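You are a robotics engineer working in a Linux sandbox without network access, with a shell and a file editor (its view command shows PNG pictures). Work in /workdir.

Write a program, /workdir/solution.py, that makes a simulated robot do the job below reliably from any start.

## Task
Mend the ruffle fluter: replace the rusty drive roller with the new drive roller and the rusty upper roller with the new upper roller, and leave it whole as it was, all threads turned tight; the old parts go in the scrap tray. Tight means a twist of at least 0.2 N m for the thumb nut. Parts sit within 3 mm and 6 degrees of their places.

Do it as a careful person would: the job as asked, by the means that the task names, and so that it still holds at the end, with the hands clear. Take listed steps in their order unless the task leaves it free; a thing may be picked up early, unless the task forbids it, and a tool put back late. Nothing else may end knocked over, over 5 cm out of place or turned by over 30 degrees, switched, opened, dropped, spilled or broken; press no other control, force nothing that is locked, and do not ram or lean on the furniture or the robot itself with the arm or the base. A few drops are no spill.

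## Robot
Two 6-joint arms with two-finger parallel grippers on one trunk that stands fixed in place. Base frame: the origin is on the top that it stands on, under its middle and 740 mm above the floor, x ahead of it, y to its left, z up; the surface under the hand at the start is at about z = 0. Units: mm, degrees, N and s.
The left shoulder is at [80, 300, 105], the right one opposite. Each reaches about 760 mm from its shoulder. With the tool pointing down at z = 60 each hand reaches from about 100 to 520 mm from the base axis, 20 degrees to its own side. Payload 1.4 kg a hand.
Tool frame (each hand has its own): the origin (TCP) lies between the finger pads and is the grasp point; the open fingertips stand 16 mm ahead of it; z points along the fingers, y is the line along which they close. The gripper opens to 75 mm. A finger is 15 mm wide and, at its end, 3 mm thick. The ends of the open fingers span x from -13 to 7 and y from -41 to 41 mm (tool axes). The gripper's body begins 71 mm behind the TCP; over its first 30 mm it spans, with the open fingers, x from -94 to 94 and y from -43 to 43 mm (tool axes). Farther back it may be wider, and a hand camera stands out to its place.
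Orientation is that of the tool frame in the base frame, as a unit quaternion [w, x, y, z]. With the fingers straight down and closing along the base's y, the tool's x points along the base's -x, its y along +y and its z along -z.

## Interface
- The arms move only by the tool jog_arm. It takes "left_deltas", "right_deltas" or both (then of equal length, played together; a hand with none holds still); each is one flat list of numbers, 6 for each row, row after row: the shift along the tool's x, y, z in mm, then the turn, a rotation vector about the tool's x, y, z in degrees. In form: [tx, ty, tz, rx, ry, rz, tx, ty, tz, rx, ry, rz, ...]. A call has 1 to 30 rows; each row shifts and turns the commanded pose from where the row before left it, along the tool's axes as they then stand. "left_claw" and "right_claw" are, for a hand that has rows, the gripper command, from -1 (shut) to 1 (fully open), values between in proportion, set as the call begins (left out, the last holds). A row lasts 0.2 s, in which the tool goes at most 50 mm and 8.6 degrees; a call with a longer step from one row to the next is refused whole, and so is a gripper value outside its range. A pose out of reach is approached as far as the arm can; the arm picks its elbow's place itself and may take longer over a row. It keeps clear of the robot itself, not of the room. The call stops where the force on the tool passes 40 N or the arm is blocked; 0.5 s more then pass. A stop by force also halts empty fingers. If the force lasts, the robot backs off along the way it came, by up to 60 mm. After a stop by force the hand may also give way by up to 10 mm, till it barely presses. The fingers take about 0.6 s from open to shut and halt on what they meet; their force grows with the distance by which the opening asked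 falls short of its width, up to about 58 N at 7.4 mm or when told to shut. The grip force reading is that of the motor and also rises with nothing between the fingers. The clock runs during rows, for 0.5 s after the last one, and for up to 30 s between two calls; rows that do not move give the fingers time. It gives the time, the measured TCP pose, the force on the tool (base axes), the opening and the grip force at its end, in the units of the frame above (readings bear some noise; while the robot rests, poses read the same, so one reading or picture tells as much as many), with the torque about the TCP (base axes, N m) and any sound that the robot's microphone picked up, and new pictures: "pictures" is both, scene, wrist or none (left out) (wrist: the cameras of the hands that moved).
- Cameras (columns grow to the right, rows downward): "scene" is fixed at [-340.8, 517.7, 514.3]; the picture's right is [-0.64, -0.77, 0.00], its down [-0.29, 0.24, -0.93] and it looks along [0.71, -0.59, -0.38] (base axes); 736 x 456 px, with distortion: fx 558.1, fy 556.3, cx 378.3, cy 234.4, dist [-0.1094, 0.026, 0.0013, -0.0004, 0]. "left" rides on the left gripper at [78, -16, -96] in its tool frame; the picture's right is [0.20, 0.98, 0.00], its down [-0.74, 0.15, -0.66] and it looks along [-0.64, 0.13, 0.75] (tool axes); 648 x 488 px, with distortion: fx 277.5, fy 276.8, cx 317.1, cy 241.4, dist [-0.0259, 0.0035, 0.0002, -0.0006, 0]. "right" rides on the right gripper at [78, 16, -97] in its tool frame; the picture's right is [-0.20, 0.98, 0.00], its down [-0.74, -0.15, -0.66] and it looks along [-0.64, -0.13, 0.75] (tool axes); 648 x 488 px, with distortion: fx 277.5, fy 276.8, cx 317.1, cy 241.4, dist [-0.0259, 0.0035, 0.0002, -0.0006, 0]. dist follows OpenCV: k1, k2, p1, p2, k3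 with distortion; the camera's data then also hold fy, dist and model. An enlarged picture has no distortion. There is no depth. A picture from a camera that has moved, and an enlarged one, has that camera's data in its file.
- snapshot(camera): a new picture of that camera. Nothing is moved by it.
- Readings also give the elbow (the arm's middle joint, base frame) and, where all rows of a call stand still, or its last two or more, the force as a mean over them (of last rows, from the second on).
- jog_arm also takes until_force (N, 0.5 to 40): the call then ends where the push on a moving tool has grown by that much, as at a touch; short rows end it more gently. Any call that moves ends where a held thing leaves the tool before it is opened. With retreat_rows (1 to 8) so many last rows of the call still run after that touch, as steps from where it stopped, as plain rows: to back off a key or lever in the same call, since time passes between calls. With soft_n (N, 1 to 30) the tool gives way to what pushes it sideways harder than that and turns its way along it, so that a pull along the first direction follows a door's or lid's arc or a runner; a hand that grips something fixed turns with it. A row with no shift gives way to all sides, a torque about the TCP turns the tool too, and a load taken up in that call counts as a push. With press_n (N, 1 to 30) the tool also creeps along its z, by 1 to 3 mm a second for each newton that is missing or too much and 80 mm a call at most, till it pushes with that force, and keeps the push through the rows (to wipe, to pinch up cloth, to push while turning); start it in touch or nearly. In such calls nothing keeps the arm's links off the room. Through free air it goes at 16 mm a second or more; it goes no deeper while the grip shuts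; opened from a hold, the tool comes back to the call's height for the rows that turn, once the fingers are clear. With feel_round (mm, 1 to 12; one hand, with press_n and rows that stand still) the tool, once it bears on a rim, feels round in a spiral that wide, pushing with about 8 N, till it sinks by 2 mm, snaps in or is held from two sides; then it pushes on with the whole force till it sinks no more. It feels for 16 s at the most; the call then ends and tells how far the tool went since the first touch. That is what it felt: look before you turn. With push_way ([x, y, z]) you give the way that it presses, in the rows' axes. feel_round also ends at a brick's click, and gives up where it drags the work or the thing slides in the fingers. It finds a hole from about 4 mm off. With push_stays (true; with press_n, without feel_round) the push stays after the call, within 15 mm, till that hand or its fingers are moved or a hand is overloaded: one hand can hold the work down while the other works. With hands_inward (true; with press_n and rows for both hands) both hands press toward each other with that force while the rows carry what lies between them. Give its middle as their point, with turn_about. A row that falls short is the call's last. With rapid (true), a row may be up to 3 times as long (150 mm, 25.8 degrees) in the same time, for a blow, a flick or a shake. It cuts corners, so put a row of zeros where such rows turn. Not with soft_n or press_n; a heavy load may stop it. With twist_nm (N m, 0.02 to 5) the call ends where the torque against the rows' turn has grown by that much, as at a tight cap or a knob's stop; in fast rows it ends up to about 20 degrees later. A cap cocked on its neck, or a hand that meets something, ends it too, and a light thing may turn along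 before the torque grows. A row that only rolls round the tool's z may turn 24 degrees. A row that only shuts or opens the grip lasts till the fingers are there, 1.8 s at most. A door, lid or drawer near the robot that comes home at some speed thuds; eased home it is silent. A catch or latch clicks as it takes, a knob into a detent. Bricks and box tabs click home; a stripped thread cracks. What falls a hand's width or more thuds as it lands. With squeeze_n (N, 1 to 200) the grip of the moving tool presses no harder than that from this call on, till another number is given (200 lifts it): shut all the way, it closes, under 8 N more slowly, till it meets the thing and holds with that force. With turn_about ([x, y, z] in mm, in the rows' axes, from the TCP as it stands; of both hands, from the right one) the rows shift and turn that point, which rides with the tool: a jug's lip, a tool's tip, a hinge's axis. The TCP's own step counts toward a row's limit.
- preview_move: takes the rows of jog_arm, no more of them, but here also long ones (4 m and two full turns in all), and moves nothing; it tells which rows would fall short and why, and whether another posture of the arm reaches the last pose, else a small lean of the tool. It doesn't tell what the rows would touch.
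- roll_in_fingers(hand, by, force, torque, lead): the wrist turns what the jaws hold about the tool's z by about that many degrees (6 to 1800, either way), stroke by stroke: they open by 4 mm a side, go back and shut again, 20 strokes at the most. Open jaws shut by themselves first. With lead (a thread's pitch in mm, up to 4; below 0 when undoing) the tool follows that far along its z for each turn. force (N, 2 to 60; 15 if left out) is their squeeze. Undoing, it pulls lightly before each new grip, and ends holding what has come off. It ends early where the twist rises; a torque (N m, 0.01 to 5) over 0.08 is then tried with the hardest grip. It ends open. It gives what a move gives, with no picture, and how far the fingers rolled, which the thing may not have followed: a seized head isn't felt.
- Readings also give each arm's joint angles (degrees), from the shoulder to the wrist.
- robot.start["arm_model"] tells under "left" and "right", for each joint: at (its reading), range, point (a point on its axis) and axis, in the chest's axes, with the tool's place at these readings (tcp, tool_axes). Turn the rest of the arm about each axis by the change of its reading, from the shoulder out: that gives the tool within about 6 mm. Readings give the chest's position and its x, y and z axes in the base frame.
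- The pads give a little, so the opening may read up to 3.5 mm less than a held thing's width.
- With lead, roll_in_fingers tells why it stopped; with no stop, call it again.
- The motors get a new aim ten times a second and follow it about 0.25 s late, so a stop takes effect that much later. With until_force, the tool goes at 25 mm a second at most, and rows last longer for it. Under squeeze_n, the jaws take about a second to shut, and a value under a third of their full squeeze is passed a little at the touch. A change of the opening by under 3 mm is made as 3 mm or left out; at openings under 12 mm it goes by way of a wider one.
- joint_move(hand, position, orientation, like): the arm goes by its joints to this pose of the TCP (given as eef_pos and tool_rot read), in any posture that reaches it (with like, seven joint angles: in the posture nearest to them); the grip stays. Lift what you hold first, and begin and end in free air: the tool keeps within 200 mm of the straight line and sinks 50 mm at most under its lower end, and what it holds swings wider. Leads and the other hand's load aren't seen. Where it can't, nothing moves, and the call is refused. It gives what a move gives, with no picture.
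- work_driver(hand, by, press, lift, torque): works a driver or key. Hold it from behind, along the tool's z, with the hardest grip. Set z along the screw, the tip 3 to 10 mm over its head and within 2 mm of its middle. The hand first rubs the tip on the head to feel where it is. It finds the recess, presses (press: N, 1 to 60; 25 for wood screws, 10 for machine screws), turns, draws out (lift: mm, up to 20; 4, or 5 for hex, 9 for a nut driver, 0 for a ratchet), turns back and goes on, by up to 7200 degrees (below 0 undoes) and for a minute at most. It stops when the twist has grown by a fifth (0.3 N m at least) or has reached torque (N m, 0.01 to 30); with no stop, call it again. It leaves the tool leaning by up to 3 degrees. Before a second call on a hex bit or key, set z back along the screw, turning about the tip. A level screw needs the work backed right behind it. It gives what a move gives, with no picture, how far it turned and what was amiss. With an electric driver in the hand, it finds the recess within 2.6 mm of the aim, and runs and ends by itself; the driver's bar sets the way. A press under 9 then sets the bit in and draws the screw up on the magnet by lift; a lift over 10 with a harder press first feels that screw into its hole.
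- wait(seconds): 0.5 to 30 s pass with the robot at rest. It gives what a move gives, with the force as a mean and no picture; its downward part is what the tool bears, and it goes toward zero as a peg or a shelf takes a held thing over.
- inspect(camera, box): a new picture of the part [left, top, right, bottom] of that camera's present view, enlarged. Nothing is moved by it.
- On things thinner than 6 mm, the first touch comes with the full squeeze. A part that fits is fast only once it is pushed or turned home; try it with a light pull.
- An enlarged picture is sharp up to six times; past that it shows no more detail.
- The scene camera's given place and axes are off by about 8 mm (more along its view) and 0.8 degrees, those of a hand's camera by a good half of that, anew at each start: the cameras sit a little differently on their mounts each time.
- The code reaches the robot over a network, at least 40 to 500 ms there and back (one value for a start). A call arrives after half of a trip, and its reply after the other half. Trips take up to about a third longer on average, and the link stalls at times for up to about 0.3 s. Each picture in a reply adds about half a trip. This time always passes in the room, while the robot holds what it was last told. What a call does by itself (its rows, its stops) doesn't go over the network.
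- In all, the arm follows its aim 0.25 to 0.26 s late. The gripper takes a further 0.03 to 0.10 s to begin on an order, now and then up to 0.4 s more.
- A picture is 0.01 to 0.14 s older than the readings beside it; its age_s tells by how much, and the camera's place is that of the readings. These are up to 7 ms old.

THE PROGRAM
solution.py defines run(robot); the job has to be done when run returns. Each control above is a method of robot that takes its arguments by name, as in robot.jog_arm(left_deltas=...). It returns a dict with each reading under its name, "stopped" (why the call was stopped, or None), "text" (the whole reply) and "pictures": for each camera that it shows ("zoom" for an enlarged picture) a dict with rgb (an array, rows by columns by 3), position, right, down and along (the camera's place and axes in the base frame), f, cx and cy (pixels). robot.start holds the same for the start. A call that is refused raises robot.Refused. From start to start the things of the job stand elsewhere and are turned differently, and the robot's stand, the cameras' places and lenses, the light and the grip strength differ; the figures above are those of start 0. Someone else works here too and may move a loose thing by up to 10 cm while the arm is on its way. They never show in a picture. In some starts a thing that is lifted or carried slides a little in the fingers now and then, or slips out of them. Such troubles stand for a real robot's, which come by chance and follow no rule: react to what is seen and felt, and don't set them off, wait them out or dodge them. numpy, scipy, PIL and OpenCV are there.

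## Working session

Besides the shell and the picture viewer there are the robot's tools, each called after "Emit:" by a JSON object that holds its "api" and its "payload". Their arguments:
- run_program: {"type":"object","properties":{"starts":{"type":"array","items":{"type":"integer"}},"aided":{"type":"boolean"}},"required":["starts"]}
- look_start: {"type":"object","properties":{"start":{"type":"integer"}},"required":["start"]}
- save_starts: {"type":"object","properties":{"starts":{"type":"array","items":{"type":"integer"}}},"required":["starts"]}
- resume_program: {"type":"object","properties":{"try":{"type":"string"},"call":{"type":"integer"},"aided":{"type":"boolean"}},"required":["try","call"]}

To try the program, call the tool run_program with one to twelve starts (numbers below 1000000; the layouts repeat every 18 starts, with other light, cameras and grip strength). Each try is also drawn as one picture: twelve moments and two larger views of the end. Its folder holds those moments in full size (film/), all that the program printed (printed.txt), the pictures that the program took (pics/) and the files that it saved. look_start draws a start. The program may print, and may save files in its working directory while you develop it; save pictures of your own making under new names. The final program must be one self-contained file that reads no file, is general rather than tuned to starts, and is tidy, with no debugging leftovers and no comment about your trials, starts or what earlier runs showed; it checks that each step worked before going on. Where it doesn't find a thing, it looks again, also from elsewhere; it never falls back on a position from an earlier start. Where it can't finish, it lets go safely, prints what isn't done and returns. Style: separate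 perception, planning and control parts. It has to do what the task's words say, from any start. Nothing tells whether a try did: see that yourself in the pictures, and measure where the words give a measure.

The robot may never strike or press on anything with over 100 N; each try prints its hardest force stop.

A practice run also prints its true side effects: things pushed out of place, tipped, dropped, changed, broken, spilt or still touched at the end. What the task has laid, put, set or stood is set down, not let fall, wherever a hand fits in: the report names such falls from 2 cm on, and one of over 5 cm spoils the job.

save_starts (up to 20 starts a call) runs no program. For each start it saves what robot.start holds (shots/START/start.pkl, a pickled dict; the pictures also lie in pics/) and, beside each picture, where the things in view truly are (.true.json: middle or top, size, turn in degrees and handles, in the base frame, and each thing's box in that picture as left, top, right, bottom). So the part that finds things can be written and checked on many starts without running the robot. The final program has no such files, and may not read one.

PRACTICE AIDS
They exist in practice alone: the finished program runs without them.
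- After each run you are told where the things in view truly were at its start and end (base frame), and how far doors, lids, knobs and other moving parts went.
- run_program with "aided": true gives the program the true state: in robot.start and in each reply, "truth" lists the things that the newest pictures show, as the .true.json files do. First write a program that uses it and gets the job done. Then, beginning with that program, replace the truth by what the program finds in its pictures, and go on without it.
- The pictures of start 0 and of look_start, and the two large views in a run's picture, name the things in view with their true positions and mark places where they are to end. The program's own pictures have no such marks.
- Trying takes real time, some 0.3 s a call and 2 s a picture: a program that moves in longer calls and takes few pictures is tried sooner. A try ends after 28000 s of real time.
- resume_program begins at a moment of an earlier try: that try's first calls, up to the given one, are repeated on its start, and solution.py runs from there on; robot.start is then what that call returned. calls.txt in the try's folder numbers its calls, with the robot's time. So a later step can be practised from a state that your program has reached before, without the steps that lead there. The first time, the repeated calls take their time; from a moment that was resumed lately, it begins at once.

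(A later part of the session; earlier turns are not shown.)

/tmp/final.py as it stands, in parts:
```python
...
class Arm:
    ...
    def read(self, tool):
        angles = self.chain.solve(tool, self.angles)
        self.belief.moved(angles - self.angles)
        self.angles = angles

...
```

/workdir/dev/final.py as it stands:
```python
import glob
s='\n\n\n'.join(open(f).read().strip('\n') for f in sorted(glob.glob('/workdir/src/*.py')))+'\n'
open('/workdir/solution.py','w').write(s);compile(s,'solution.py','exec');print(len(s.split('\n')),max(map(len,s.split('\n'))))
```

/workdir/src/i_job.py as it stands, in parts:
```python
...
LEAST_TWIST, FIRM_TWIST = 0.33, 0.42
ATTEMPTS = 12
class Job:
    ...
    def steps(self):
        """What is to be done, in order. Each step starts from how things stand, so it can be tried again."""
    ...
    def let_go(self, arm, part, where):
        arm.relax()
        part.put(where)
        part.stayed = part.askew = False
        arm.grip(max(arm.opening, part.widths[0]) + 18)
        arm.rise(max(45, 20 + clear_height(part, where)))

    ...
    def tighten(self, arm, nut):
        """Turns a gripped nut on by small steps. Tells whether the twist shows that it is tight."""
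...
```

```bash
cd /workdir; cat src/i_job.py
```

```text
# ================================================================ control: the job

# Twist readings (N m). The least is the 0.2 asked for plus the wrist's friction: enough where the fingers slip first.
LEAST_TWIST, FIRM_TWIST = 0.33, 0.42
ATTEMPTS = 12


class Job:
    def __init__(self, robot):
        self.robot, self.scene = robot, Scene()
        self.arms = [Arm(robot, hand, self.scene) for hand in ("left", "right")]
        self.planner = Planner(self.scene, self.arms)
        self.busy = None
        # A ValueError comes of a fit or a solution that has degenerated.
        self.setbacks = (Trouble, robot.Refused, ValueError)

    def steps(self):
        """What is to be done, in order. Each step starts from how things stand, so it can be tried again."""
        scene = self.scene
        return [("find the fluter", self.find_fluter),
                ("find the new rollers and the tray", self.survey),
                *[(f"take off the {nut.name}", partial(self.take_off_nut, nut)) for nut in scene.nuts],
                ("take off the yoke", partial(self.take_off, scene.yoke)),
                *[(f"scrap the {part.name}", partial(self.scrap, part))
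                  for part in (scene.rusty_upper, scene.rusty_drive)],
                ("clear the frame", self.clear_frame),
                *[(f"fit the {part.name}", partial(self.fit, part)) for part in (scene.new_drive, scene.new_upper)],
                ("fit the yoke", self.fit_yoke),
                *[(f"screw on the {nut.name}", partial(self.screw_on, nut)) for nut in scene.nuts],
                ("check the work", self.check)]

    def insist(self, step):
        """Tries a step till it works, freeing the hand after each failure and taking stock after several."""
        for attempt in range(ATTEMPTS):
            try:
                if attempt:
                    self.free_hand()
                if attempt % 4 == 3:
                    self.take_stock()
                return step()
            except self.setbacks:
                if attempt == ATTEMPTS - 1:
                    raise

    def free_hand(self):
        """Leaves the working hand empty, open and clear; what it still holds is set down."""
        arm = self.busy
        if arm is None:
            return
        arm.back_off()
        for part in [thing for thing in self.scene.things if thing.holder]:
            if arm.holds(part):
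                self.put_aside(arm, part)
            elif not part.is_at(part.last_rest, 10, 90):
                part.redo = True
            part.lose()
        if arm.opening < EMPTY_OPENING:
            arm.rise(20)
        arm.grip(max(arm.opening, 38))
        arm.rise(np.clip(CRUISE_HEIGHT - arm.tool[2, 3], 0, 60))

    # ---- sharing the bench

    def withdraw(self, arm):
        arm.travel(arm.leaned(arm.belief.robot_frame @ hand_down((270, 400 * arm.side, CRUISE_HEIGHT))))

    def use(self, arm):
        """One arm works at a time; the other waits at its side."""
        if self.busy not in (None, arm):
            self.withdraw(self.busy)
        self.busy = arm

    def leave(self):
        self.free_hand()
        self.use(None)

    # ---- finding things

    def find_fluter(self):
        for arm in self.arms:
            arm.belief = Belief(arm.chain, np.eye(4))
            calibrated = arm.eye.calibrate()
            self.withdraw(arm)
            if not calibrated and not arm.eye.calibrate():
                raise Trouble(f"the {arm.hand} camera does not show its fingers")
        for arm in self.arms:
            self.use(arm)
            for x, y, toward in ((290, 20, -45), (250, 100, -20), (250, -60, -70), (330, 60, -70)):
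                arm.travel(arm.leaned(hand_down((x, y * arm.side, 200), 0, 15, toward * arm.side)))
                if arm.eye.find_fluter():
                    break
            else:
                raise Trouble("the fluter is not to be seen")
            for yaw in (-10, -80):
                self.overlook(arm, yaw)
                arm.eye.anchor()

    def overlook(self, arm, yaw=-10):
        """Takes a hand to where its camera shows the whole fluter."""
        arm.travel(arm.leaned(hand_down((0, 30 * arm.side, 185), yaw * arm.side)))

    def survey(self):
        scene = self.scene
        for stand, side in ((scene.tray, -1), (scene.cradle, 1)):
            self.search(stand, flat(0, 280 * side))
        for roller in (scene.new_drive, scene.new_upper):
            self.search(roller, scene.cradle.pose)

    def look_for(self, thing, arm, tool, doubt):
        """Looks for a lost thing from a tool pose. Returns the bench point of a glimpse of it, if there was any."""
        self.use(arm)
        if all(other.holder is not arm for other in self.scene.things):
            arm.grip(FULL_OPENING)
        arm.travel(tool)
        return arm.eye.sight(thing, doubt)

    def search(self, thing, clue):
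        """Looks for a thing from one place after another, and follows a glimpse up with a better look.

        At first only a very good fit is trusted.
        """
        thing.clue = clue
        for count, lookout in enumerate(self.planner.lookouts(apply(clue, thing.middle))):
            doubt = max(0.07, 0.2 - 0.04 * count)
            glimpse = self.look_for(thing, *lookout, doubt)
            if thing.clue is not None and glimpse is not None:
                for better in islice(self.planner.lookouts(glimpse), 1):
                    self.look_for(thing, *better, doubt)
            if thing.clue is None:
                return
        thing.depth = LEAFLET_DEPTH + 100
        raise Unseen(f"the {thing.name} is not to be seen")

    def locate(self, thing):
        """Finds a thing again if it has been lost, and first whatever it lay in."""
        if thing.clue is not None:
            stand = self.scene.stand_of(thing)
            if stand:
                self.search(stand, stand.pose)
            self.search(thing, thing.clue)

    def take_stock(self):
        """Looks again at every loose thing, in case one has been moved into the way."""
        for thing in self.scene.known():
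            if thing not in self.scene.fluter():
                with suppress(Trouble):
                    self.search(thing, thing.pose)

    def expect(self, arm, thing, *looseness):
        """Makes sure by a look that a thing is where it is believed to be, unless a search has just shown that."""
        if not arm.eye.spot(thing, *looseness) and not thing.stayed:
            thing.lose()
            raise Trouble(f"the {thing.name} is not where it was")

    # ---- handling

    def check_held(self, arm, part):
        if not arm.holds(part):
            raise Trouble(f"the {part.name} is not in the hand")

    def reach_for(self, part, goals):
        """Brings the open fingers round a part. Returns the plan for taking it toward one of the goals."""
        plan = self.planner.transfer(part, goals)
        arm, mounted = plan.arm, part in self.scene.fluter()
        self.use(arm)
        arm.grip(plan.opening)
        arm.travel(arm.leaned(raised(part.pose @ plan.grasp, max(45, 20 + clear_height(part, part.pose)))))
        for looseness in ((5, 3), (2, 1)):
            if mounted:
                arm.eye.anchor()
            self.expect(arm, part, *(part.leeway_at_home if mounted else looseness))
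            arm.settle(part.pose @ plan.grasp, 1.5, 1 if looseness[0] > 2 else 4)
        part.stayed = False
        if arm.miss(part.pose @ plan.grasp) > 3.5:
            arm.balks.append(part.pose @ plan.grasp)
            raise Trouble(f"the {arm.hand} hand does not get to the {part.name}")
        return plan

    def lift(self, arm, part):
        arm.rise(max(clear_height(part, part.pose) + 3, 15), 8)
        self.check_held(arm, part)

    def pick(self, part, goals):
        """Ends holding a part with a grip that suits one of the goals. Returns the plan for getting there."""
        part.redo = False
        for _ in range(5):
            self.locate(part)
            upturned = isinstance(part, Yoke) and part.pose[2, 2] < 0
            plan = self.reach_for(part, self.planner.standing_places(part) if upturned else goals)
            arm = plan.arm
            if isinstance(part, Nut) and part in self.scene.fluter():
                self.unscrew(arm, part, plan.grasp)
            else:
                arm.grip(0)
                part.holder, part.grip = arm, inverse(plan.grasp)
                self.check_held(arm, part)
            self.lift(arm, part)
            if not plan.final:
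                self.set_down(arm, part, plan.goal)
            elif upturned:
                self.turn_over(arm, part, plan.goal)
            else:
                return plan
            part.lose()
        raise Trouble(f"the {part.name} cannot be gripped as it has to be")

    def hover(self, arm, part, where):
        """Carries a held part to a pose in free air. Tells whether it was seen how it lies in the hand there."""
        self.use(arm)
        arm.travel(arm.holding(part, where))
        self.check_held(arm, part)
        return arm.eye.gauge(part)

    def lower(self, arm, part, goal):
        """Lowers a held part toward a pose till something stops it. Returns how far above the pose it is then."""
        top = part.pose[2, 3] - goal[2, 3]
        while top > -15:
            arm.move(arm.holding(part, raised(goal, top - 10)), 3.5, touching=True)
            top, before = part.pose[2, 3] - goal[2, 3], top
            if top > before - 5.5:
                break
        self.check_held(arm, part)
        return top

    def feel_for(self, arm, part, goal):
        """Slides a part that has come down on a rim to its place, and then round that. Tells whether it sank in."""
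        level = part.pose[2, 3]
        arm.nudge(pose((0, 0, -3)))
        for aim in [np.zeros(2)] + [1.5 * turn((0, 0, angle))[:2, 0] for angle in range(0, 360, 60)]:
            for _ in range(4):
                miss = goal[:2, 3] + aim - part.pose[:2, 3]
                if np.linalg.norm(miss) < 0.5:
                    break
                arm.nudge(flat(*unit(miss) * np.clip(1.5 * np.linalg.norm(miss), 1.4, 2.5)))
                if part.pose[2, 3] < level - 1.2:
                    return True
                if arm.strain > 24:
                    return False
        return False

    def let_go(self, arm, part, where):
        arm.relax()
        part.put(where)
        part.stayed = part.askew = False
        arm.grip(max(arm.opening, part.widths[0]) + 18)
        arm.rise(max(45, 20 + clear_height(part, where)))

    def set_down(self, arm, part, goal):
        """Lowers a held part till its support stops it, and lets go. If it is not seen to stay there, it is lost."""
        self.hover(arm, part, raised(goal, 25))
        arm.move(arm.holding(part, raised(goal, 8)), 6)
        if self.lower(arm, part, goal) > 10:
            arm.balks.append(goal @ inverse(part.grip))
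            raise Trouble(f"the {part.name} does not get down")
        self.let_go(arm, part, goal)
        if not arm.eye.spot(part, 5, 3, doubt=0.15):
            part.lose()

    def put_aside(self, arm, part):
        """Gets a held part out of the hand, feeling for the bench from well above."""
        goal = self.planner.refuge(arm, part)
        self.lift(arm, part)
        self.hover(arm, part, raised(goal, 40))
        self.lower(arm, part, goal)
        self.let_go(arm, part, part.pose)

    def turn_over(self, arm, yoke, goal):
        """Stands the upturned yoke, held by a foot, on its other end and tips it onto its feet with a light grip."""
        arm.rise(280 - arm.tool[2, 3], 25, touching=True)
        self.hover(arm, yoke, raised(goal, 125))
        arm.move(arm.holding(yoke, raised(goal, 35)))
        self.lower(arm, yoke, goal)
        arm.relax()
        arm.grip(0, 15)
        arm.sweep([arm.leaned(tool) for tool in tipping_path(yoke, arm.tool)], touching=True)
        self.let_go(arm, yoke, yoke.tipped(yoke.foot_up(goal), -90))

    def lower_in(self, arm, part, goal):
        """Lowers a held part toward its place in the fluter. Returns how far above it the part has stopped.

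        A nut stops on its thread or, little higher, on top of its stud; which it is shows in how it lines up.
        """
        top = self.lower(arm, part, goal)
        if isinstance(part, Nut) and -4 < top < 10 and arm.eye.anchor() and arm.eye.gauge(part):
            where = arm.eye.slid_to(part.pose, goal[2, 3])
            if np.linalg.norm(where[:3, 3] - goal[:3, 3]) > 1.9 or part.pose[2, 3] > goal[2, 3] + 2.8:
                where = arm.eye.slid_to(part.pose, STUD_TOP)
            part.grip = inverse(arm.tool) @ where
        return part.pose[2, 3] - goal[2, 3]

    def seat(self, arm, part, goal):
        """Brings a held part over its place in the fluter and eases it in.

        Where a roller comes down on a post, the torque tells with which end, and the next try is aimed away from that.
        """
        above = raised(goal, clear_height(part, goal))
        self.hover(arm, part, raised(above, 22))
        aside = np.eye(4)
        for _ in range(5):
            arm.move(arm.holding(part, aside @ raised(above, 4)))
            arm.eye.anchor()
            self.check_held(arm, part)
            if not arm.eye.gauge(part) or self.planner.reachable_with(arm, part, [goal]) is None:
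                raise Trouble(f"the {part.name} lies badly in the hand")
            arm.settle(arm.holding(part, aside @ above), 0.8, 6)
            top = self.lower_in(arm, part, aside @ goal)
            if isinstance(part, Roller) and top > part.entry - 8:
                aside = flat(0, -0.8 * np.sign(arm.steady_torque()[0] - 0.05)) @ aside
            else:
                for _ in range(3):
                    if top < part.play / 2 or not self.feel_for(arm, part, goal):
                        break
                    top = self.lower_in(arm, part, goal)
            if top < part.play and part.is_at(goal, 7, 8):
                return
            arm.relax()
        raise Trouble(f"the {part.name} does not go into its place")

    # ---- thumb nuts

    def swing(self, arm, nut, tool, start, end, rise, pace=15, **options):
        """Swings the tool about the nut's stud from one angle to another, so many degrees in a row."""
        angles = np.linspace(start, end, int(abs(end - start) / pace) + 2)[1:]
        return arm.sweep([turned_about(nut.home[:2, 3], tool, angle, rise) for angle in angles], rapid=True, **options)

    def regrip(self, arm, nut, tool, start, end, look):
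        """Lets go of a nut on its stud and swings back for another stroke; tool is the grasp at its seat."""
        arm.grip(60)
        self.swing(arm, nut, tool, start, end, nut.pose[2, 3] - PLATE_TOP)
        if look:
            arm.eye.anchor()
            arm.eye.spot(nut, 0.2, 0.1, 1.0)
        arm.settle(turned_about(nut.home[:2, 3], tool, end, nut.pose[2, 3] - PLATE_TOP), 1.5 if look else 3, 2)
        arm.grip(0)
        self.check_held(arm, nut)

    def pulls_off(self, arm):
        """Tries a gripped nut with a pull, and tells whether it came along."""
        before = arm.tool
        arm.rise(15, 8, touching=True)
        if arm.tool[2, 3] - before[2, 3] > 6:
            return True
        arm.relax()
        return False

    def unscrew(self, arm, nut, grasp):
        """Turns the nut between the open fingers till a pull lifts it off its stud. Ends holding it."""
        tool = pose(nut.home[:3, 3], nut.pose[:3, :3]) @ grasp
        low, high = stroke_limits(arm, nut.home[:2, 3], tool)
        arm.grip(0)
        start = 0
        for stroke in range(40):
            height = min(THREAD_LENGTH, nut.pose[2, 3] - PLATE_TOP + PITCH * (high - start) / 360)
            self.swing(arm, nut, tool, start, high, height + 2, touching=True)
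            self.check_held(arm, nut)
            nut.put(pose(nut.home[:3, 3] + (0, 0, height), nut.pose[:3, :3]))
            if height > THREAD_LENGTH - 1.2 * PITCH and self.pulls_off(arm):
                nut.holder, nut.grip = arm, inverse(grasp)
                return self.check_held(arm, nut)
            start = low
            self.regrip(arm, nut, tool, high, low, stroke % 4 == 0)
        raise Trouble(f"the {nut.name} does not come off")

    def tighten(self, arm, nut):
        """Turns a gripped nut on by small steps. Tells whether the twist shows that it is tight."""
        twists = []
        for _ in range(16):
            arm.nudge(turned_about(nut.home[:2, 3], np.eye(4), -2))
            twists.append(arm.steady_torque()[2])
            if twists[-1] >= FIRM_TWIST:
                return True
        return np.median(twists[-5:]) >= LEAST_TWIST

    def screw_down(self, arm, nut, grasp):
        """Runs a gripped nut down its stud till the twist rises, then tightens it with a fresh grip."""
        seated = nut.home @ flat(0, 0, 0, yaw_of(nut.pose))
        held, tool = seated @ inverse(nut.pose) @ arm.tool, seated @ grasp
        nut.put(raised(seated, np.clip(nut.pose[2, 3] - PLATE_TOP, 0, THREAD_LENGTH)))
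        low, high = stroke_limits(arm, nut.home[:2, 3], tool)
        start = 0
        for stroke in range(40):
            height = nut.pose[2, 3] - PLATE_TOP
            press = 4 if height > THREAD_LENGTH - PITCH else 1
            stopped = self.swing(arm, nut, tool if stroke else held, start, low, height - press,
                                 8 if height < PITCH else 15, touching=True, twist_nm=0.2)
            end = (yaw_of(arm.tool) - yaw_of(tool) + 180) % 360 - 180
            nut.put(raised(nut.pose, -min(height, PITCH * (start - end) / 360)))
            start = high / 2 if stopped else high
            self.regrip(arm, nut, tool, end, start, stopped or stroke % 4 == 2)
            if stopped and self.tighten(arm, nut):
                return self.let_go(arm, nut, nut.pose)
        raise Trouble(f"the {nut.name} does not get tight")

    # ---- steps

    def take_off(self, part):
        self.locate(part)
        if self.scene.frame.covers(part.centre):
            plan = self.pick(part, [self.planner.parking_place(part)])
            self.set_down(plan.arm, part, plan.goal)
            self.locate(part)
        if self.scene.frame.covers(part.centre):
            raise Trouble(f"the {part.name} is still on the fluter")

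    def take_off_nut(self, nut):
        """One that has fallen down beside the rollers, or out of sight, waits till they are out of the way."""
        with suppress(Unseen):
            self.locate(nut)
            if nut.centre[2] > self.scene.rusty_drive.home[2, 3]:
                self.take_off(nut)

    def clear_frame(self):
        for nut in self.scene.nuts:
            self.take_off(nut)

    def in_tray(self, roller):
        self.locate(self.scene.tray)
        self.locate(roller)
        return all(self.scene.tray.covers(corner) and corner[2] < 60 for corner in roller.corners(-10))

    def scrap(self, roller):
        tray = self.scene.tray
        if not self.in_tray(roller) or roller.redo:
            plan = self.pick(roller, self.planner.tray_places(roller))
            self.hover(plan.arm, roller, raised(plan.goal, 120))
            if not plan.arm.eye.spot(tray, 5, 2, doubt=0.2):
                self.search(tray, tray.pose)
            goal = self.planner.reachable_with(plan.arm, roller, self.planner.tray_places(roller))
            self.set_down(plan.arm, roller, plan.goal if goal is None else goal)
        if not self.in_tray(roller):
            raise Trouble(f"the {roller.name} is not in the tray")

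    def check_seat(self, arm, part):
        arm.eye.anchor()
        if not arm.eye.spot(part, 1, 0.5, 1.0, 0.7):
            self.search(part, part.pose)
        if not part.is_at(part.home, 2.5, 2.5):
            part.askew = part.redo = True
            raise Trouble(f"the {part.name} does not sit in its place")

    def fit(self, part):
        self.locate(part)
        if part.redo or not part.is_at(part.home, 2.5, 2.5):
            plan = self.pick(part, [part.home])
            self.seat(plan.arm, part, plan.goal)
            self.let_go(plan.arm, part, plan.goal)
            self.check_seat(plan.arm, part)

    def fit_yoke(self):
        """The yoke may catch part way down a stud, which only a look from the side shows."""
        yoke = self.scene.yoke
        self.fit(yoke)
        self.overlook(self.busy)
        self.busy.eye.anchor(without=yoke)
        self.expect(self.busy, yoke, 1, 0.5, 2.5, 2)
        if yoke.pose[2, 3] > POST_TOP + 1.6:
            yoke.askew = yoke.redo = True
            raise Trouble("the yoke hangs on a stud")

    def screw_on(self, nut):
        self.locate(nut)
        if nut in self.scene.fluter() and not nut.redo:
            plan = self.reach_for(nut, [nut.home])
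            plan.arm.grip(0)
        else:
            plan = self.pick(nut, [nut.home])
            self.seat(plan.arm, nut, raised(plan.goal, THREAD_LENGTH))
        self.screw_down(plan.arm, nut, plan.grasp)
        self.check_seat(plan.arm, nut)

    def check(self):
        """A last look at the tray, in case its load has been moved."""
        for roller in (self.scene.rusty_upper, self.scene.rusty_drive):
            roller.lose()
            self.scrap(roller)
        self.leave()
```

```bash
cd /workdir; cp -r src src_v9; python3 - <<'E'
p='src/i_job.py'
s=open(p).read()
def rep(a,b):
    global s
    assert s.count(a)==1,a
    s=s.replace(a,b)
rep('''            except self.setbacks:
                if attempt == ATTEMPTS - 1:
                    raise
''','''            except self.setbacks as trouble:
                if attempt == ATTEMPTS - 1:
                    raise
                print(f"Trying again: {trouble}.")
''')
rep('''        """Turns a gripped nut on by small steps. Tells whether the twist shows that it is tight."""
''','''        """Turns a gripped nut on by small steps. Returns the twist that it has taken."""
''')
rep('''            if twists[-1] >= FIRM_TWIST:
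                return True
        return np.median(twists[-5:]) >= LEAST_TWIST
''','''            if twists[-1] >= FIRM_TWIST:
                return twists[-1]
        return np.median(twists[-5:])
''')
rep('''            if stopped and self.tighten(arm, nut):
                return self.let_go(arm, nut, nut.pose)
''','''            twist = self.tighten(arm, nut) if stopped else 0
            if twist >= LEAST_TWIST:
                print(f"The {nut.name} is tight: the twist reads {twist:.2f} N m.")
                return self.let_go(arm, nut, nut.pose)
''')
open(p,'w').write(s)
E
python3 dev/final.py; diff final_v1.py solution.py; python3 -m py_compile solution.py && cp solution.py final_v2.py
```

```text
2154 119
1701c1701
<             except self.setbacks:
---
>             except self.setbacks as trouble:
1703a1704
>                 print(f"Trying again: {trouble}.")
2025c2026
<         """Turns a gripped nut on by small steps. Tells whether the twist shows that it is tight."""
---
>         """Turns a gripped nut on by small steps. Returns the twist that it has taken."""
2031,2032c2032,2033
<                 return True
<         return np.median(twists[-5:]) >= LEAST_TWIST
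---
>                 return twists[-1]
>         return np.median(twists[-5:])
2050c2051,2053
<             if stopped and self.tighten(arm, nut):
---
>             twist = self.tighten(arm, nut) if stopped else 0
>             if twist >= LEAST_TWIST:
>                 print(f"The {nut.name} is tight: the twist reads {twist:.2f} N m.")
```

Emit:
{"api": "run_program", "payload": {"starts": [136,137,138,139,140,141,142,143,144,145,146,147], "aided": false}}

```text
start 136: the program ran to its end; ended at 1212 s after 682 calls; force stops 0; side effects: none; picture: runs/048_start136/film.png
truly, at the start (base frame, mm): new drive roller middle [274.0, 308.0, 35.0], turned 180.0 degrees; new upper roller middle [354.0, 317.0, 35.0], turned 180.0 degrees; fluter yoke middle [260.0, 50.0, 101.0], turned -90.0 degrees; thumb nut middle [239.0, 124.0, 112.0], turned -90.0 degrees; thumb nut middle [281.0, -24.0, 112.0], turned -90.0 degrees; rusty drive roller middle [260.0, 40.0, 52.0], turned 179.0 degrees; rusty upper roller middle [260.0, 50.0, 80.0], turned -177.0 degrees; roller cradle middle [313.0, 317.0, 19.0], turned -90.0 degrees; scrap tray middle [260.0, -240.0, 15.0], turned -90.0 degrees; leaflet middle [551.0, 125.0, 133.0], turned -95.0 degrees; fabric remnant middle [295.0, -560.0, 15.0], turned -93.0 degrees; fabric remnant middle [575.0, -560.0, 15.0], turned -87.0 degrees; fabric remnant middle [295.0, 660.0, 15.0], turned -88.0 degrees; fabric remnant middle [575.0, 660.0, 15.0], turned -91.0 degrees
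truly, at the end (base frame, mm): new drive roller middle [260.0, 41.0, 52.0], turned -180.0 degrees; new upper roller middle [260.0, 51.0, 80.0], turned 0.0 degrees; fluter yoke middle [261.0, 51.0, 101.0], turned -90.0 degrees; thumb nut middle [239.0, 124.0, 112.0], turned -123.0 degrees; thumb nut middle [281.0, -24.0, 112.0], turned -140.0 degrees; rusty drive roller middle [235.0, -238.0, 22.0], turned 174.0 degrees; rusty upper roller middle [293.0, -251.0, 18.0], turned 165.0 degrees; scrap tray top [260.0, -240.0, 4.0], turned -90.0 degrees; roller cradle middle [312.0, 317.0, 19.0], turned -90.0 degrees; scrap tray middle [260.0, -240.0, 15.0], turned -90.0 degrees; fabric remnant middle [295.0, -560.0, 15.0], turned -93.0 degrees; fabric remnant middle [295.0, 660.0, 15.0], turned -88.0 degrees; notions box middle [30.0, -622.0, 60.0], turned -180.0 degrees; fabric remnant middle [575.0, -560.0, 15.0], turned -87.0 degrees; leaflet middle [551.0, 125.0, 133.0], turned -95.0 degrees; notions box middle [30.0, 722.0, 60.0], turned 0.0 degrees
The left thumb nut is tight: the twist reads 0.42 N m.
The right thumb nut is tight: the twist reads 0.42 N m.
The fluter is mended and the rusty rollers are in the scrap tray.

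start 137: the program ran to its end; ended at 1231 s after 683 calls; force stops 0; side effects: none; picture: runs/048_start137/film.png
truly, at the start (base frame, mm): new drive roller middle [268.0, 269.0, 35.0], turned 173.0 degrees; new upper roller middle [349.0, 269.0, 35.0], turned 173.0 degrees; fluter yoke middle [310.0, 0.0, 101.0], turned -90.0 degrees; thumb nut middle [289.0, 74.0, 112.0], turned -90.0 degrees; thumb nut middle [331.0, -74.0, 112.0], turned -90.0 degrees; rusty drive roller middle [310.0, -10.0, 52.0], turned 179.0 degrees; rusty upper roller middle [310.0, 0.0, 80.0], turned -177.0 degrees; scrap tray top [310.0, -290.0, 4.0], turned -90.0 degrees; roller cradle middle [308.0, 274.0, 19.0], turned -97.0 degrees; scrap tray middle [310.0, -290.0, 15.0], turned -90.0 degrees; leaflet middle [623.0, -44.0, 133.0], turned -103.0 degrees; fabric remnant middle [345.0, 610.0, 15.0], turned -88.0 degrees; fabric remnant middle [345.0, -610.0, 15.0], turned -93.0 degrees; fabric remnant middle [625.0, -610.0, 15.0], turned -87.0 degrees; fabric remnant middle [625.0, 610.0, 15.0], turned -91.0 degrees
truly, at the end (base frame, mm): new drive roller middle [310.0, -9.0, 52.0], turned -180.0 degrees; new upper roller middle [310.0, 0.0, 80.0], turned 0.0 degrees; fluter yoke middle [310.0, 0.0, 101.0], turned -90.0 degrees; thumb nut middle [289.0, 74.0, 112.0], turned -74.0 degrees; rusty drive roller middle [276.0, -284.0, 22.0], turned -26.0 degrees; rusty upper roller middle [339.0, -301.0, 18.0], turned -15.0 degrees; scrap tray top [310.0, -290.0, 4.0], turned -90.0 degrees; scrap tray middle [310.0, -290.0, 15.0], turned -90.0 degrees; roller cradle middle [307.0, 274.0, 19.0], turned -97.0 degrees; fabric remnant middle [345.0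, -610.0, 15.0], turned -93.0 degrees; fabric remnant middle [345.0, 610.0, 15.0], turned -88.0 degrees; notions box middle [80.0, 672.0, 60.0], turned 0.0 degrees; notions box middle [80.0, -672.0, 60.0], turned -180.0 degrees; fabric remnant middle [625.0, -610.0, 15.0], turned -87.0 degrees
The left thumb nut is tight: the twist reads 0.43 N m.
The right thumb nut is tight: the twist reads 0.48 N m.
The fluter is mended and the rusty rollers are in the scrap tray.

start 138: the program ran to its end; ended at 1088 s after 614 calls; force stops 0; side effects: none; picture: runs/048_start138/film.png
truly, at the start (base frame, mm): new drive roller middle [252.0, 326.0, 35.0], turned 169.0 degrees; new upper roller middle [333.0, 321.0, 35.0], turned 169.0 degrees; fluter yoke middle [260.0, 50.0, 101.0], turned -90.0 degrees; thumb nut middle [239.0, 124.0, 112.0], turned -90.0 degrees; thumb nut middle [281.0, -24.0, 112.0], turned -90.0 degrees; rusty drive roller middle [260.0, 40.0, 52.0], turned 179.0 degrees; rusty upper roller middle [260.0, 50.0, 80.0], turned -177.0 degrees; scrap tray top [260.0, -240.0, 4.0], turned -90.0 degrees; roller cradle middle [293.0, 328.0, 19.0], turned -101.0 degrees; scrap tray middle [260.0, -240.0, 15.0], turned -90.0 degrees; leaflet middle [576.0, 114.0, 133.0], turned -95.0 degrees; fabric remnant middle [295.0, -560.0, 15.0], turned -93.0 degrees; fabric remnant middle [575.0, -560.0, 15.0], turned -87.0 degrees; fabric remnant middle [295.0, 660.0, 15.0], turned -88.0 degrees; fabric remnant middle [575.0, 660.0, 15.0], turned -91.0 degrees
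truly, at the end (base frame, mm): new drive roller middle [260.0, 41.0, 52.0], turned 180.0 degrees; new upper roller middle [260.0, 51.0, 80.0], turned 0.0 degrees; fluter yoke middle [260.0, 51.0, 101.0], turned -90.0 degrees; thumb nut middle [239.0, 124.0, 112.0], turned -126.0 degrees; thumb nut middle [281.0, -24.0, 112.0], turned -119.0 degrees; rusty drive roller middle [227.0, -236.0, 22.0], turned -26.0 degrees; rusty upper roller middle [287.0, -251.0, 18.0], turned -15.0 degrees; scrap tray top [263.0, -241.0, 4.0], turned -90.0 degrees; roller cradle middle [292.0, 329.0, 19.0], turned -101.0 degrees; fabric remnant middle [295.0, -560.0, 15.0], turned -93.0 degrees; scrap tray middle [263.0, -241.0, 15.0], turned -90.0 degrees; fabric remnant middle [295.0, 660.0, 15.0], turned -88.0 degrees; notions box middle [30.0, -622.0, 60.0], turned -180.0 degrees; fabric remnant middle [575.0, -560.0, 15.0], turned -87.0 degrees; notions box middle [30.0, 722.0, 60.0], turned 0.0 degrees; leaflet middle [576.0, 114.0, 133.0], turned -95.0 degrees
The left thumb nut is tight: the twist reads 0.44 N m.
The right thumb nut is tight: the twist reads 0.42 N m.
The fluter is mended and the rusty rollers are in the scrap tray.

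start 139: the program ran to its end; ended at 1222 s after 675 calls; force stops 0; side effects: none; picture: runs/048_start139/film.png
truly, at the start (base frame, mm): new drive roller middle [256.0, 240.0, 35.0], turned -159.0 degrees; new upper roller middle [327.0, 277.0, 35.0], turned -159.0 degrees; fluter yoke middle [310.0, 0.0, 101.0], turned -90.0 degrees; thumb nut middle [289.0, 74.0, 112.0], turned -90.0 degrees; thumb nut middle [331.0, -74.0, 112.0], turned -90.0 degrees; rusty drive roller middle [310.0, -10.0, 52.0], turned 179.0 degrees; rusty upper roller middle [310.0, 0.0, 80.0], turned -177.0 degrees; scrap tray top [310.0, -290.0, 4.0], turned -90.0 degrees; scrap tray middle [310.0, -290.0, 15.0], turned -90.0 degrees; roller cradle middle [289.0, 263.0, 19.0], turned -69.0 degrees; leaflet middle [605.0, 92.0, 133.0], turned -84.0 degrees; fabric remnant middle [345.0, 610.0, 15.0], turned -88.0 degrees; fabric remnant middle [345.0, -610.0, 15.0], turned -93.0 degrees; fabric remnant middle [625.0, 610.0, 15.0], turned -91.0 degrees; fabric remnant middle [625.0, -610.0, 15.0], turned -87.0 degrees
truly, at the end (base frame, mm): new drive roller middle [310.0, -10.0, 52.0], turned 180.0 degrees; new upper roller middle [310.0, 1.0, 80.0], turned -180.0 degrees; fluter yoke middle [309.0, 1.0, 101.0], turned -90.0 degrees; thumb nut middle [289.0, 74.0, 112.0], turned -121.0 degrees; thumb nut middle [331.0, -74.0, 112.0], turned -122.0 degrees; rusty drive roller middle [275.0, -282.0, 22.0], turned -25.0 degrees; rusty upper roller middle [344.0, -299.0, 18.0], turned 165.0 degrees; scrap tray top [311.0, -290.0, 4.0], turned -90.0 degrees; scrap tray middle [311.0, -290.0, 15.0], turned -90.0 degrees; roller cradle middle [288.0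, 263.0, 19.0], turned -69.0 degrees; fabric remnant middle [345.0, 610.0, 15.0], turned -88.0 degrees; fabric remnant middle [345.0, -610.0, 15.0], turned -93.0 degrees; notions box middle [80.0, -672.0, 60.0], turned -180.0 degrees; notions box middle [80.0, 672.0, 60.0], turned 0.0 degrees; fabric remnant middle [625.0, 610.0, 15.0], turned -91.0 degrees; fabric remnant middle [625.0, -610.0, 15.0], turned -87.0 degrees
The left thumb nut is tight: the twist reads 0.45 N m.
The right thumb nut is tight: the twist reads 0.42 N m.
The fluter is mended and the rusty rollers are in the scrap tray.

start 140: the program ran to its end; ended at 1231 s after 737 calls; force stops 0; side effects: none; picture: runs/048_start140/film.png
truly, at the start (base frame, mm): new drive roller middle [253.0, 248.0, 35.0], turned 163.0 degrees; new upper roller middle [333.0, 234.0, 35.0], turned 163.0 degrees; fluter yoke middle [310.0, 0.0, 101.0], turned -90.0 degrees; thumb nut middle [289.0, 74.0, 112.0], turned -90.0 degrees; thumb nut middle [331.0, -74.0, 112.0], turned -90.0 degrees; rusty drive roller middle [310.0, -10.0, 52.0], turned 179.0 degrees; rusty upper roller middle [310.0, 0.0, 80.0], turned -177.0 degrees; scrap tray top [310.0, -290.0, 4.0], turned -90.0 degrees; scrap tray middle [310.0, -290.0, 15.0], turned -90.0 degrees; roller cradle middle [294.0, 246.0, 19.0], turned -107.0 degrees; fabric remnant middle [345.0, 610.0, 15.0], turned -88.0 degrees; fabric remnant middle [345.0, -610.0, 15.0], turned -93.0 degrees; leaflet middle [601.0, 17.0, 133.0], turned -100.0 degrees; fabric remnant middle [625.0, 610.0, 15.0], turned -91.0 degrees; fabric remnant middle [625.0, -610.0, 15.0], turned -87.0 degrees
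truly, at the end (base frame, mm): new drive roller middle [310.0, -9.0, 52.0], turned 180.0 degrees; new upper roller middle [310.0, 1.0, 80.0], turned 0.0 degrees; fluter yoke middle [309.0, 1.0, 101.0], turned -90.0 degrees; thumb nut middle [289.0, 74.0, 112.0], turned 177.0 degrees; rusty drive roller middle [282.0, -283.0, 22.0], turned 177.0 degrees; rusty upper roller middle [342.0, -299.0, 18.0], turned 164.0 degrees; scrap tray top [310.0, -290.0, 4.0], turned -90.0 degrees; scrap tray middle [310.0, -290.0, 15.0], turned -90.0 degrees; roller cradle middle [293.0, 246.0, 19.0], turned -107.0 degrees; fabric remnant middle [345.0, -610.0, 15.0], turned -93.0 degrees; fabric remnant middle [345.0, 610.0, 15.0], turned -88.0 degrees; notions box middle [80.0, 672.0, 60.0], turned 0.0 degrees; notions box middle [80.0, -672.0, 60.0], turned -180.0 degrees; fabric remnant middle [625.0, -610.0, 15.0], turned -87.0 degrees
The left thumb nut is tight: the twist reads 0.43 N m.
The right thumb nut is tight: the twist reads 0.42 N m.
The fluter is mended and the rusty rollers are in the scrap tray.

start 141: the program ran to its end; ended at 1158 s after 639 calls; force stops 0; side effects: none; picture: runs/048_start141/film.png
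truly, at the start (base frame, mm): new drive roller middle [269.0, 290.0, 35.0], turned -175.0 degrees; new upper roller middle [348.0, 307.0, 35.0], turned -175.0 degrees; fluter yoke middle [310.0, 50.0, 101.0], turned -90.0 degrees; thumb nut middle [289.0, 124.0, 112.0], turned -90.0 degrees; thumb nut middle [331.0, -24.0, 112.0], turned -90.0 degrees; rusty drive roller middle [310.0, 40.0, 52.0], turned 179.0 degrees; rusty upper roller middle [310.0, 50.0, 80.0], turned -177.0 degrees; scrap tray top [310.0, -240.0, 4.0], turned -90.0 degrees; roller cradle middle [308.0, 304.0, 19.0], turned -85.0 degrees; scrap tray middle [310.0, -240.0, 15.0], turned -90.0 degrees; leaflet middle [584.0, -74.0, 133.0], turned -75.0 degrees; fabric remnant middle [345.0, -560.0, 15.0], turned -93.0 degrees; fabric remnant middle [625.0, -560.0, 15.0], turned -87.0 degrees; fabric remnant middle [345.0, 660.0, 15.0], turned -88.0 degrees; fabric remnant middle [625.0, 660.0, 15.0], turned -91.0 degrees
truly, at the end (base frame, mm): new drive roller middle [310.0, 41.0, 52.0], turned 180.0 degrees; new upper roller middle [310.0, 51.0, 80.0], turned -180.0 degrees; fluter yoke middle [311.0, 51.0, 101.0], turned -90.0 degrees; thumb nut middle [289.0, 124.0, 112.0], turned -118.0 degrees; thumb nut middle [331.0, -24.0, 112.0], turned 162.0 degrees; rusty drive roller middle [286.0, -236.0, 22.0], turned 174.0 degrees; rusty upper roller middle [342.0, -248.0, 18.0], turned 165.0 degrees; scrap tray top [310.0, -240.0, 4.0], turned -90.0 degrees; roller cradle middle [306.0, 303.0, 19.0], turned -85.0 degrees; scrap tray middle [310.0, -240.0, 15.0], turned -90.0 degrees; fabric remnant middle [345.0, -560.0, 15.0], turned -93.0 degrees; fabric remnant middle [345.0, 660.0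, 15.0], turned -88.0 degrees; notions box middle [80.0, -622.0, 60.0], turned -180.0 degrees; notions box middle [80.0, 722.0, 60.0], turned 0.0 degrees; fabric remnant middle [625.0, -560.0, 15.0], turned -87.0 degrees; leaflet middle [584.0, -74.0, 133.0], turned -75.0 degrees
The left thumb nut is tight: the twist reads 0.44 N m.
The right thumb nut is tight: the twist reads 0.43 N m.
The fluter is mended and the rusty rollers are in the scrap tray.

start 142: the program ran to its end; ended at 1140 s after 653 calls; force stops 0; side effects: none; picture: runs/048_start142/film.png
truly, at the start (base frame, mm): new drive roller middle [243.0, 156.0, 35.0], turned -145.0 degrees; new upper roller middle [302.0, 210.0, 35.0], turned -145.0 degrees; fluter yoke middle [260.0, -100.0, 101.0], turned -90.0 degrees; thumb nut middle [239.0, -26.0, 112.0], turned -90.0 degrees; thumb nut middle [281.0, -174.0, 112.0], turned -90.0 degrees; rusty drive roller middle [260.0, -110.0, 52.0], turned 179.0 degrees; rusty upper roller middle [260.0, -100.0, 80.0], turned -177.0 degrees; scrap tray top [260.0, -390.0, 4.0], turned -90.0 degrees; roller cradle middle [269.0, 187.0, 19.0], turned -55.0 degrees; scrap tray middle [260.0, -390.0, 15.0], turned -90.0 degrees; fabric remnant middle [295.0, 510.0, 15.0], turned -88.0 degrees; fabric remnant middle [575.0, 510.0, 15.0], turned -91.0 degrees; leaflet middle [538.0, 2.0, 133.0], turned -87.0 degrees; fabric remnant middle [295.0, -710.0, 15.0], turned -93.0 degrees
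truly, at the end (base frame, mm): new drive roller middle [260.0, -109.0, 52.0], turned 180.0 degrees; new upper roller middle [260.0, -99.0, 80.0], turned -180.0 degrees; fluter yoke middle [260.0, -101.0, 101.0], turned -90.0 degrees; thumb nut middle [239.0, -26.0, 112.0], turned -46.0 degrees; thumb nut middle [281.0, -174.0, 112.0], turned -123.0 degrees; rusty drive roller middle [234.0, -388.0, 22.0], turned 174.0 degrees; rusty upper roller middle [295.0, -401.0, 18.0], turned 164.0 degrees; scrap tray top [260.0, -390.0, 4.0], turned -90.0 degrees; scrap tray middle [260.0, -390.0, 15.0], turned -90.0 degrees; fabric remnant middle [295.0, 510.0, 15.0], turned -88.0 degrees; roller cradle middle [269.0, 187.0, 19.0], turned -55.0 degrees; notions box middle [30.0, 572.0, 60.0], turned 0.0 degrees; fabric remnant middle [295.0, -710.0, 15.0], turned -93.0 degrees; fabric remnant middle [575.0, 510.0, 15.0], turned -91.0 degrees
Trying again: the yoke is not where it was.
The left thumb nut is tight: the twist reads 0.46 N m.
The right thumb nut is tight: the twist reads 0.42 N m.
The fluter is mended and the rusty rollers are in the scrap tray.

start 143: the program ran to its end; ended at 1049 s after 612 calls; force stops 0; side effects: none; picture: runs/048_start143/film.png
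truly, at the start (base frame, mm): new drive roller middle [310.0, 225.0, 35.0], turned -169.0 degrees; new upper roller middle [386.0, 250.0, 35.0], turned -169.0 degrees; fluter yoke middle [310.0, 0.0, 101.0], turned -90.0 degrees; thumb nut middle [289.0, 74.0, 112.0], turned -90.0 degrees; thumb nut middle [331.0, -74.0, 112.0], turned -90.0 degrees; rusty drive roller middle [310.0, -10.0, 52.0], turned 179.0 degrees; rusty upper roller middle [310.0, 0.0, 80.0], turned -177.0 degrees; scrap tray top [310.0, -290.0, 4.0], turned -90.0 degrees; roller cradle middle [346.0, 242.0, 19.0], turned -79.0 degrees; scrap tray middle [310.0, -290.0, 15.0], turned -90.0 degrees; leaflet middle [586.0, 23.0, 133.0], turned -85.0 degrees; fabric remnant middle [345.0, 610.0, 15.0], turned -88.0 degrees; fabric remnant middle [345.0, -610.0, 15.0], turned -93.0 degrees; fabric remnant middle [625.0, 610.0, 15.0], turned -91.0 degrees; fabric remnant middle [625.0, -610.0, 15.0], turned -87.0 degrees
truly, at the end (base frame, mm): new drive roller middle [310.0, -10.0, 52.0], turned 180.0 degrees; new upper roller middle [310.0, 1.0, 80.0], turned -180.0 degrees; fluter yoke middle [310.0, 1.0, 101.0], turned -90.0 degrees; thumb nut middle [289.0, 74.0, 112.0], turned -91.0 degrees; thumb nut middle [331.0, -74.0, 112.0], turned -120.0 degrees; rusty drive roller middle [273.0, -282.0, 22.0], turned -24.0 degrees; rusty upper roller middle [329.0, -296.0, 18.0], turned -15.0 degrees; scrap tray top [310.0, -290.0, 4.0], turned -90.0 degrees; scrap tray middle [310.0, -290.0, 15.0], turned -90.0 degrees; roller cradle middle [346.0, 242.0, 19.0], turned -79.0 degrees; fabric remnant middle [345.0, 610.0, 15.0], turned -88.0 degrees; fabric remnant middle [345.0, -610.0,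 15.0], turned -93.0 degrees; notions box middle [80.0, 672.0, 60.0], turned 0.0 degrees; notions box middle [80.0, -672.0, 60.0], turned -180.0 degrees; fabric remnant middle [625.0, 610.0, 15.0], turned -91.0 degrees; fabric remnant middle [625.0, -610.0, 15.0], turned -87.0 degrees
The left thumb nut is tight: the twist reads 0.44 N m.
The right thumb nut is tight: the twist reads 0.42 N m.
The fluter is mended and the rusty rollers are in the scrap tray.

start 144: the program ran to its end; ended at 1155 s after 728 calls; force stops 0; side effects: none; picture: runs/048_start144/film.png
truly, at the start (base frame, mm): new drive roller middle [200.0, 175.0, 35.0], turned 168.0 degrees; new upper roller middle [280.0, 168.0, 35.0], turned 168.0 degrees; fluter yoke middle [310.0, -100.0, 101.0], turned -90.0 degrees; thumb nut middle [289.0, -26.0, 112.0], turned -90.0 degrees; thumb nut middle [331.0, -174.0, 112.0], turned -90.0 degrees; rusty drive roller middle [310.0, -110.0, 52.0], turned 179.0 degrees; rusty upper roller middle [310.0, -100.0, 80.0], turned -177.0 degrees; scrap tray top [310.0, -390.0, 4.0], turned -90.0 degrees; scrap tray middle [310.0, -390.0, 15.0], turned -90.0 degrees; roller cradle middle [240.0, 177.0, 19.0], turned -102.0 degrees; fabric remnant middle [345.0, 510.0, 15.0], turned -88.0 degrees; leaflet middle [579.0, -70.0, 133.0], turned -83.0 degrees; fabric remnant middle [625.0, 510.0, 15.0], turned -91.0 degrees; notions box middle [80.0, 572.0, 60.0], turned 0.0 degrees; fabric remnant middle [345.0, -710.0, 15.0], turned -93.0 degrees
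truly, at the end (base frame, mm): new drive roller middle [310.0, -109.0, 52.0], turned 180.0 degrees; new upper roller middle [310.0, -99.0, 80.0], turned -180.0 degrees; fluter yoke middle [310.0, -101.0, 101.0], turned -91.0 degrees; thumb nut middle [289.0, -26.0, 112.0], turned -83.0 degrees; thumb nut middle [331.0, -174.0, 112.0], turned -122.0 degrees; rusty drive roller middle [284.0, -385.0, 22.0], turned 175.0 degrees; rusty upper roller middle [341.0, -397.0, 18.0], turned 165.0 degrees; scrap tray top [310.0, -390.0, 4.0], turned -90.0 degrees; scrap tray middle [310.0, -390.0, 15.0], turned -90.0 degrees; fabric remnant middle [345.0, 510.0, 15.0], turned -88.0 degrees; notions box middle [80.0, 572.0, 60.0], turned 0.0 degrees; roller cradle middle [239.0, 177.0, 19.0], turned -102.0 degrees; fabric remnant middle [345.0, -710.0, 15.0], turned -93.0 degrees; fabric remnant middle [625.0, 510.0, 15.0], turned -91.0 degrees; notions box middle [80.0, -772.0, 60.0], turned -180.0 degrees; leaflet middle [579.0, -70.0, 133.0], turned -83.0 degrees
Trying again: the yoke is not where it was.
The left thumb nut is tight: the twist reads 0.42 N m.
The right thumb nut is tight: the twist reads 0.42 N m.
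The fluter is mended and the rusty rollers are in the scrap tray.

start 145: the program ran to its end; ended at 1514 s after 823 calls; force stops 0; side effects: none; picture: runs/048_start145/film.png
truly, at the start (base frame, mm): new drive roller middle [252.0, 243.0, 35.0], turned 174.0 degrees; new upper roller middle [332.0, 245.0, 35.0], turned 174.0 degrees; fluter yoke middle [310.0, -50.0, 101.0], turned -90.0 degrees; thumb nut middle [289.0, 24.0, 112.0], turned -90.0 degrees; thumb nut middle [331.0, -124.0, 112.0], turned -90.0 degrees; rusty drive roller middle [310.0, -60.0, 52.0], turned 179.0 degrees; rusty upper roller middle [310.0, -50.0, 80.0], turned -177.0 degrees; scrap tray top [310.0, -340.0, 4.0], turned -90.0 degrees; scrap tray middle [310.0, -340.0, 15.0], turned -90.0 degrees; roller cradle middle [292.0, 249.0, 19.0], turned -96.0 degrees; fabric remnant middle [345.0, 560.0, 15.0], turned -88.0 degrees; leaflet middle [611.0, -85.0, 133.0], turned -101.0 degrees; fabric remnant middle [625.0, 560.0, 15.0], turned -91.0 degrees; fabric remnant middle [345.0, -660.0, 15.0], turned -93.0 degrees; fabric remnant middle [625.0, -660.0, 15.0], turned -87.0 degrees
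truly, at the end (base frame, mm): new drive roller middle [310.0, -59.0, 52.0], turned -180.0 degrees; new upper roller middle [310.0, -49.0, 80.0], turned -180.0 degrees; fluter yoke middle [309.0, -51.0, 101.0], turned -90.0 degrees; thumb nut middle [289.0, 24.0, 112.0], turned 160.0 degrees; thumb nut middle [331.0, -124.0, 112.0], turned -119.0 degrees; rusty drive roller middle [272.0, -335.0, 22.0], turned -23.0 degrees; rusty upper roller middle [338.0, -348.0, 18.0], turned -15.0 degrees; scrap tray top [310.0, -340.0, 4.0], turned -90.0 degrees; scrap tray middle [310.0, -340.0, 15.0], turned -90.0 degrees; roller cradle middle [290.0, 249.0, 19.0], turned -96.0 degrees; fabric remnant middle [345.0, 560.0, 15.0], turned -88.0 degrees; notions box middle [80.0, 622.0, 60.0], turned 0.0 degrees; fabric remnant middle [345.0, -660.0, 15.0], turned -93.0 degrees; fabric remnant middle [625.0, 560.0, 15.0], turned -91.0 degrees
Trying again: the left thumb nut is not where it was.
Trying again: the left thumb nut is not where it was.
Trying again: the left thumb nut is not where it was.
The left thumb nut is tight: the twist reads 0.45 N m.
The right thumb nut is tight: the twist reads 0.43 N m.
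The fluter is mended and the rusty rollers are in the scrap tray.

start 146: the program ran to its end; ended at 1185 s after 673 calls; force stops 0; side effects: none; picture: runs/048_start146/film.png
truly, at the start (base frame, mm): new drive roller middle [268.0, 170.0, 35.0], turned -175.0 degrees; new upper roller middle [346.0, 187.0, 35.0], turned -175.0 degrees; fluter yoke middle [310.0, -100.0, 101.0], turned -90.0 degrees; thumb nut middle [331.0, -174.0, 112.0], turned -90.0 degrees; rusty drive roller middle [310.0, -110.0, 52.0], turned 179.0 degrees; rusty upper roller middle [310.0, -100.0, 80.0], turned -177.0 degrees; scrap tray top [310.0, -390.0, 4.0], turned -90.0 degrees; scrap tray middle [310.0, -390.0, 15.0], turned -90.0 degrees; roller cradle middle [306.0, 184.0, 19.0], turned -85.0 degrees; leaflet middle [593.0, -181.0, 133.0], turned -97.0 degrees; fabric remnant middle [345.0, 510.0, 15.0], turned -88.0 degrees; fabric remnant middle [625.0, 510.0, 15.0], turned -91.0 degrees; notions box middle [80.0, 572.0, 60.0], turned 0.0 degrees; fabric remnant middle [345.0, -710.0, 15.0], turned -93.0 degrees
truly, at the end (base frame, mm): new drive roller middle [310.0, -111.0, 52.0], turned 180.0 degrees; new upper roller middle [310.0, -101.0, 80.0], turned 180.0 degrees; fluter yoke middle [310.0, -100.0, 101.0], turned -90.0 degrees; thumb nut middle [289.0, -26.0, 112.0], turned 178.0 degrees; thumb nut middle [331.0, -174.0, 112.0], turned -143.0 degrees; rusty drive roller middle [288.0, -386.0, 22.0], turned 173.0 degrees; rusty upper roller middle [339.0, -399.0, 18.0], turned 165.0 degrees; scrap tray top [310.0, -390.0, 4.0], turned -90.0 degrees; scrap tray middle [310.0, -390.0, 15.0], turned -90.0 degrees; fabric remnant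 middle [345.0, 510.0, 15.0], turned -88.0 degrees; roller cradle middle [305.0, 184.0, 19.0], turned -85.0 degrees; notions box middle [80.0, 572.0, 60.0], turned 0.0 degrees; fabric remnant middle [345.0, -710.0, 15.0], turned -93.0 degrees; leaflet middle [593.0, -181.0, 133.0], turned -97.0 degrees; fabric remnant middle [625.0, 510.0, 15.0], turned -91.0 degrees
The left thumb nut is tight: the twist reads 0.45 N m.
The right thumb nut is tight: the twist reads 0.43 N m.
The fluter is mended and the rusty rollers are in the scrap tray.

start 147: the program ran to its end; ended at 1156 s after 692 calls; force stops 0; side effects: none; picture: runs/048_start147/film.png
truly, at the start (base frame, mm): new drive roller middle [210.0, 189.0, 35.0], turned 174.0 degrees; new upper roller middle [290.0, 191.0, 35.0], turned 174.0 degrees; fluter yoke middle [310.0, -50.0, 101.0], turned -90.0 degrees; thumb nut middle [289.0, 24.0, 112.0], turned -90.0 degrees; thumb nut middle [331.0, -124.0, 112.0], turned -90.0 degrees; rusty drive roller middle [310.0, -60.0, 52.0], turned 179.0 degrees; rusty upper roller middle [310.0, -50.0, 80.0], turned -177.0 degrees; scrap tray top [310.0, -340.0, 4.0], turned -90.0 degrees; scrap tray middle [310.0, -340.0, 15.0], turned -90.0 degrees; roller cradle middle [250.0, 195.0, 19.0], turned -96.0 degrees; leaflet middle [507.0, 79.0, 133.0], turned -89.0 degrees; fabric remnant middle [345.0, 560.0, 15.0], turned -88.0 degrees; fabric remnant middle [625.0, 560.0, 15.0], turned -91.0 degrees; fabric remnant middle [345.0, -660.0, 15.0], turned -93.0 degrees; fabric remnant middle [625.0, -660.0, 15.0], turned -87.0 degrees
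truly, at the end (base frame, mm): new drive roller middle [310.0, -60.0, 52.0], turned 180.0 degrees; new upper roller middle [310.0, -49.0, 80.0], turned -180.0 degrees; fluter yoke middle [310.0, -49.0, 101.0], turned -90.0 degrees; thumb nut middle [289.0, 24.0, 112.0], turned -119.0 degrees; thumb nut middle [331.0, -124.0, 112.0], turned -123.0 degrees; rusty drive roller middle [275.0, -332.0, 22.0], turned -26.0 degrees; rusty upper roller middle [340.0, -348.0, 18.0], turned -15.0 degrees; scrap tray top [310.0, -340.0, 4.0], turned -90.0 degrees; scrap tray middle [310.0, -340.0, 15.0], turned -90.0 degrees; fabric remnant middle [345.0, 560.0, 15.0], turned -88.0 degrees; roller cradle middle [249.0, 195.0, 19.0], turned -96.0 degrees; fabric remnant middle [345.0, -660.0, 15.0], turned -93.0 degrees; notions box middle [80.0, 622.0, 60.0], turned 0.0 degrees; notions box middle [80.0, -722.0, 60.0], turned -180.0 degrees; leaflet middle [507.0, 79.0, 133.0], turned -89.0 degrees; fabric remnant middle [625.0, 560.0, 15.0], turned -91.0 degrees
Trying again: the yoke is not where it was.
The left thumb nut is tight: the twist reads 0.44 N m.
The right thumb nut is tight: the twist reads 0.43 N m.
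The fluter is mended and the rusty rollers are in the scrap tray.
```

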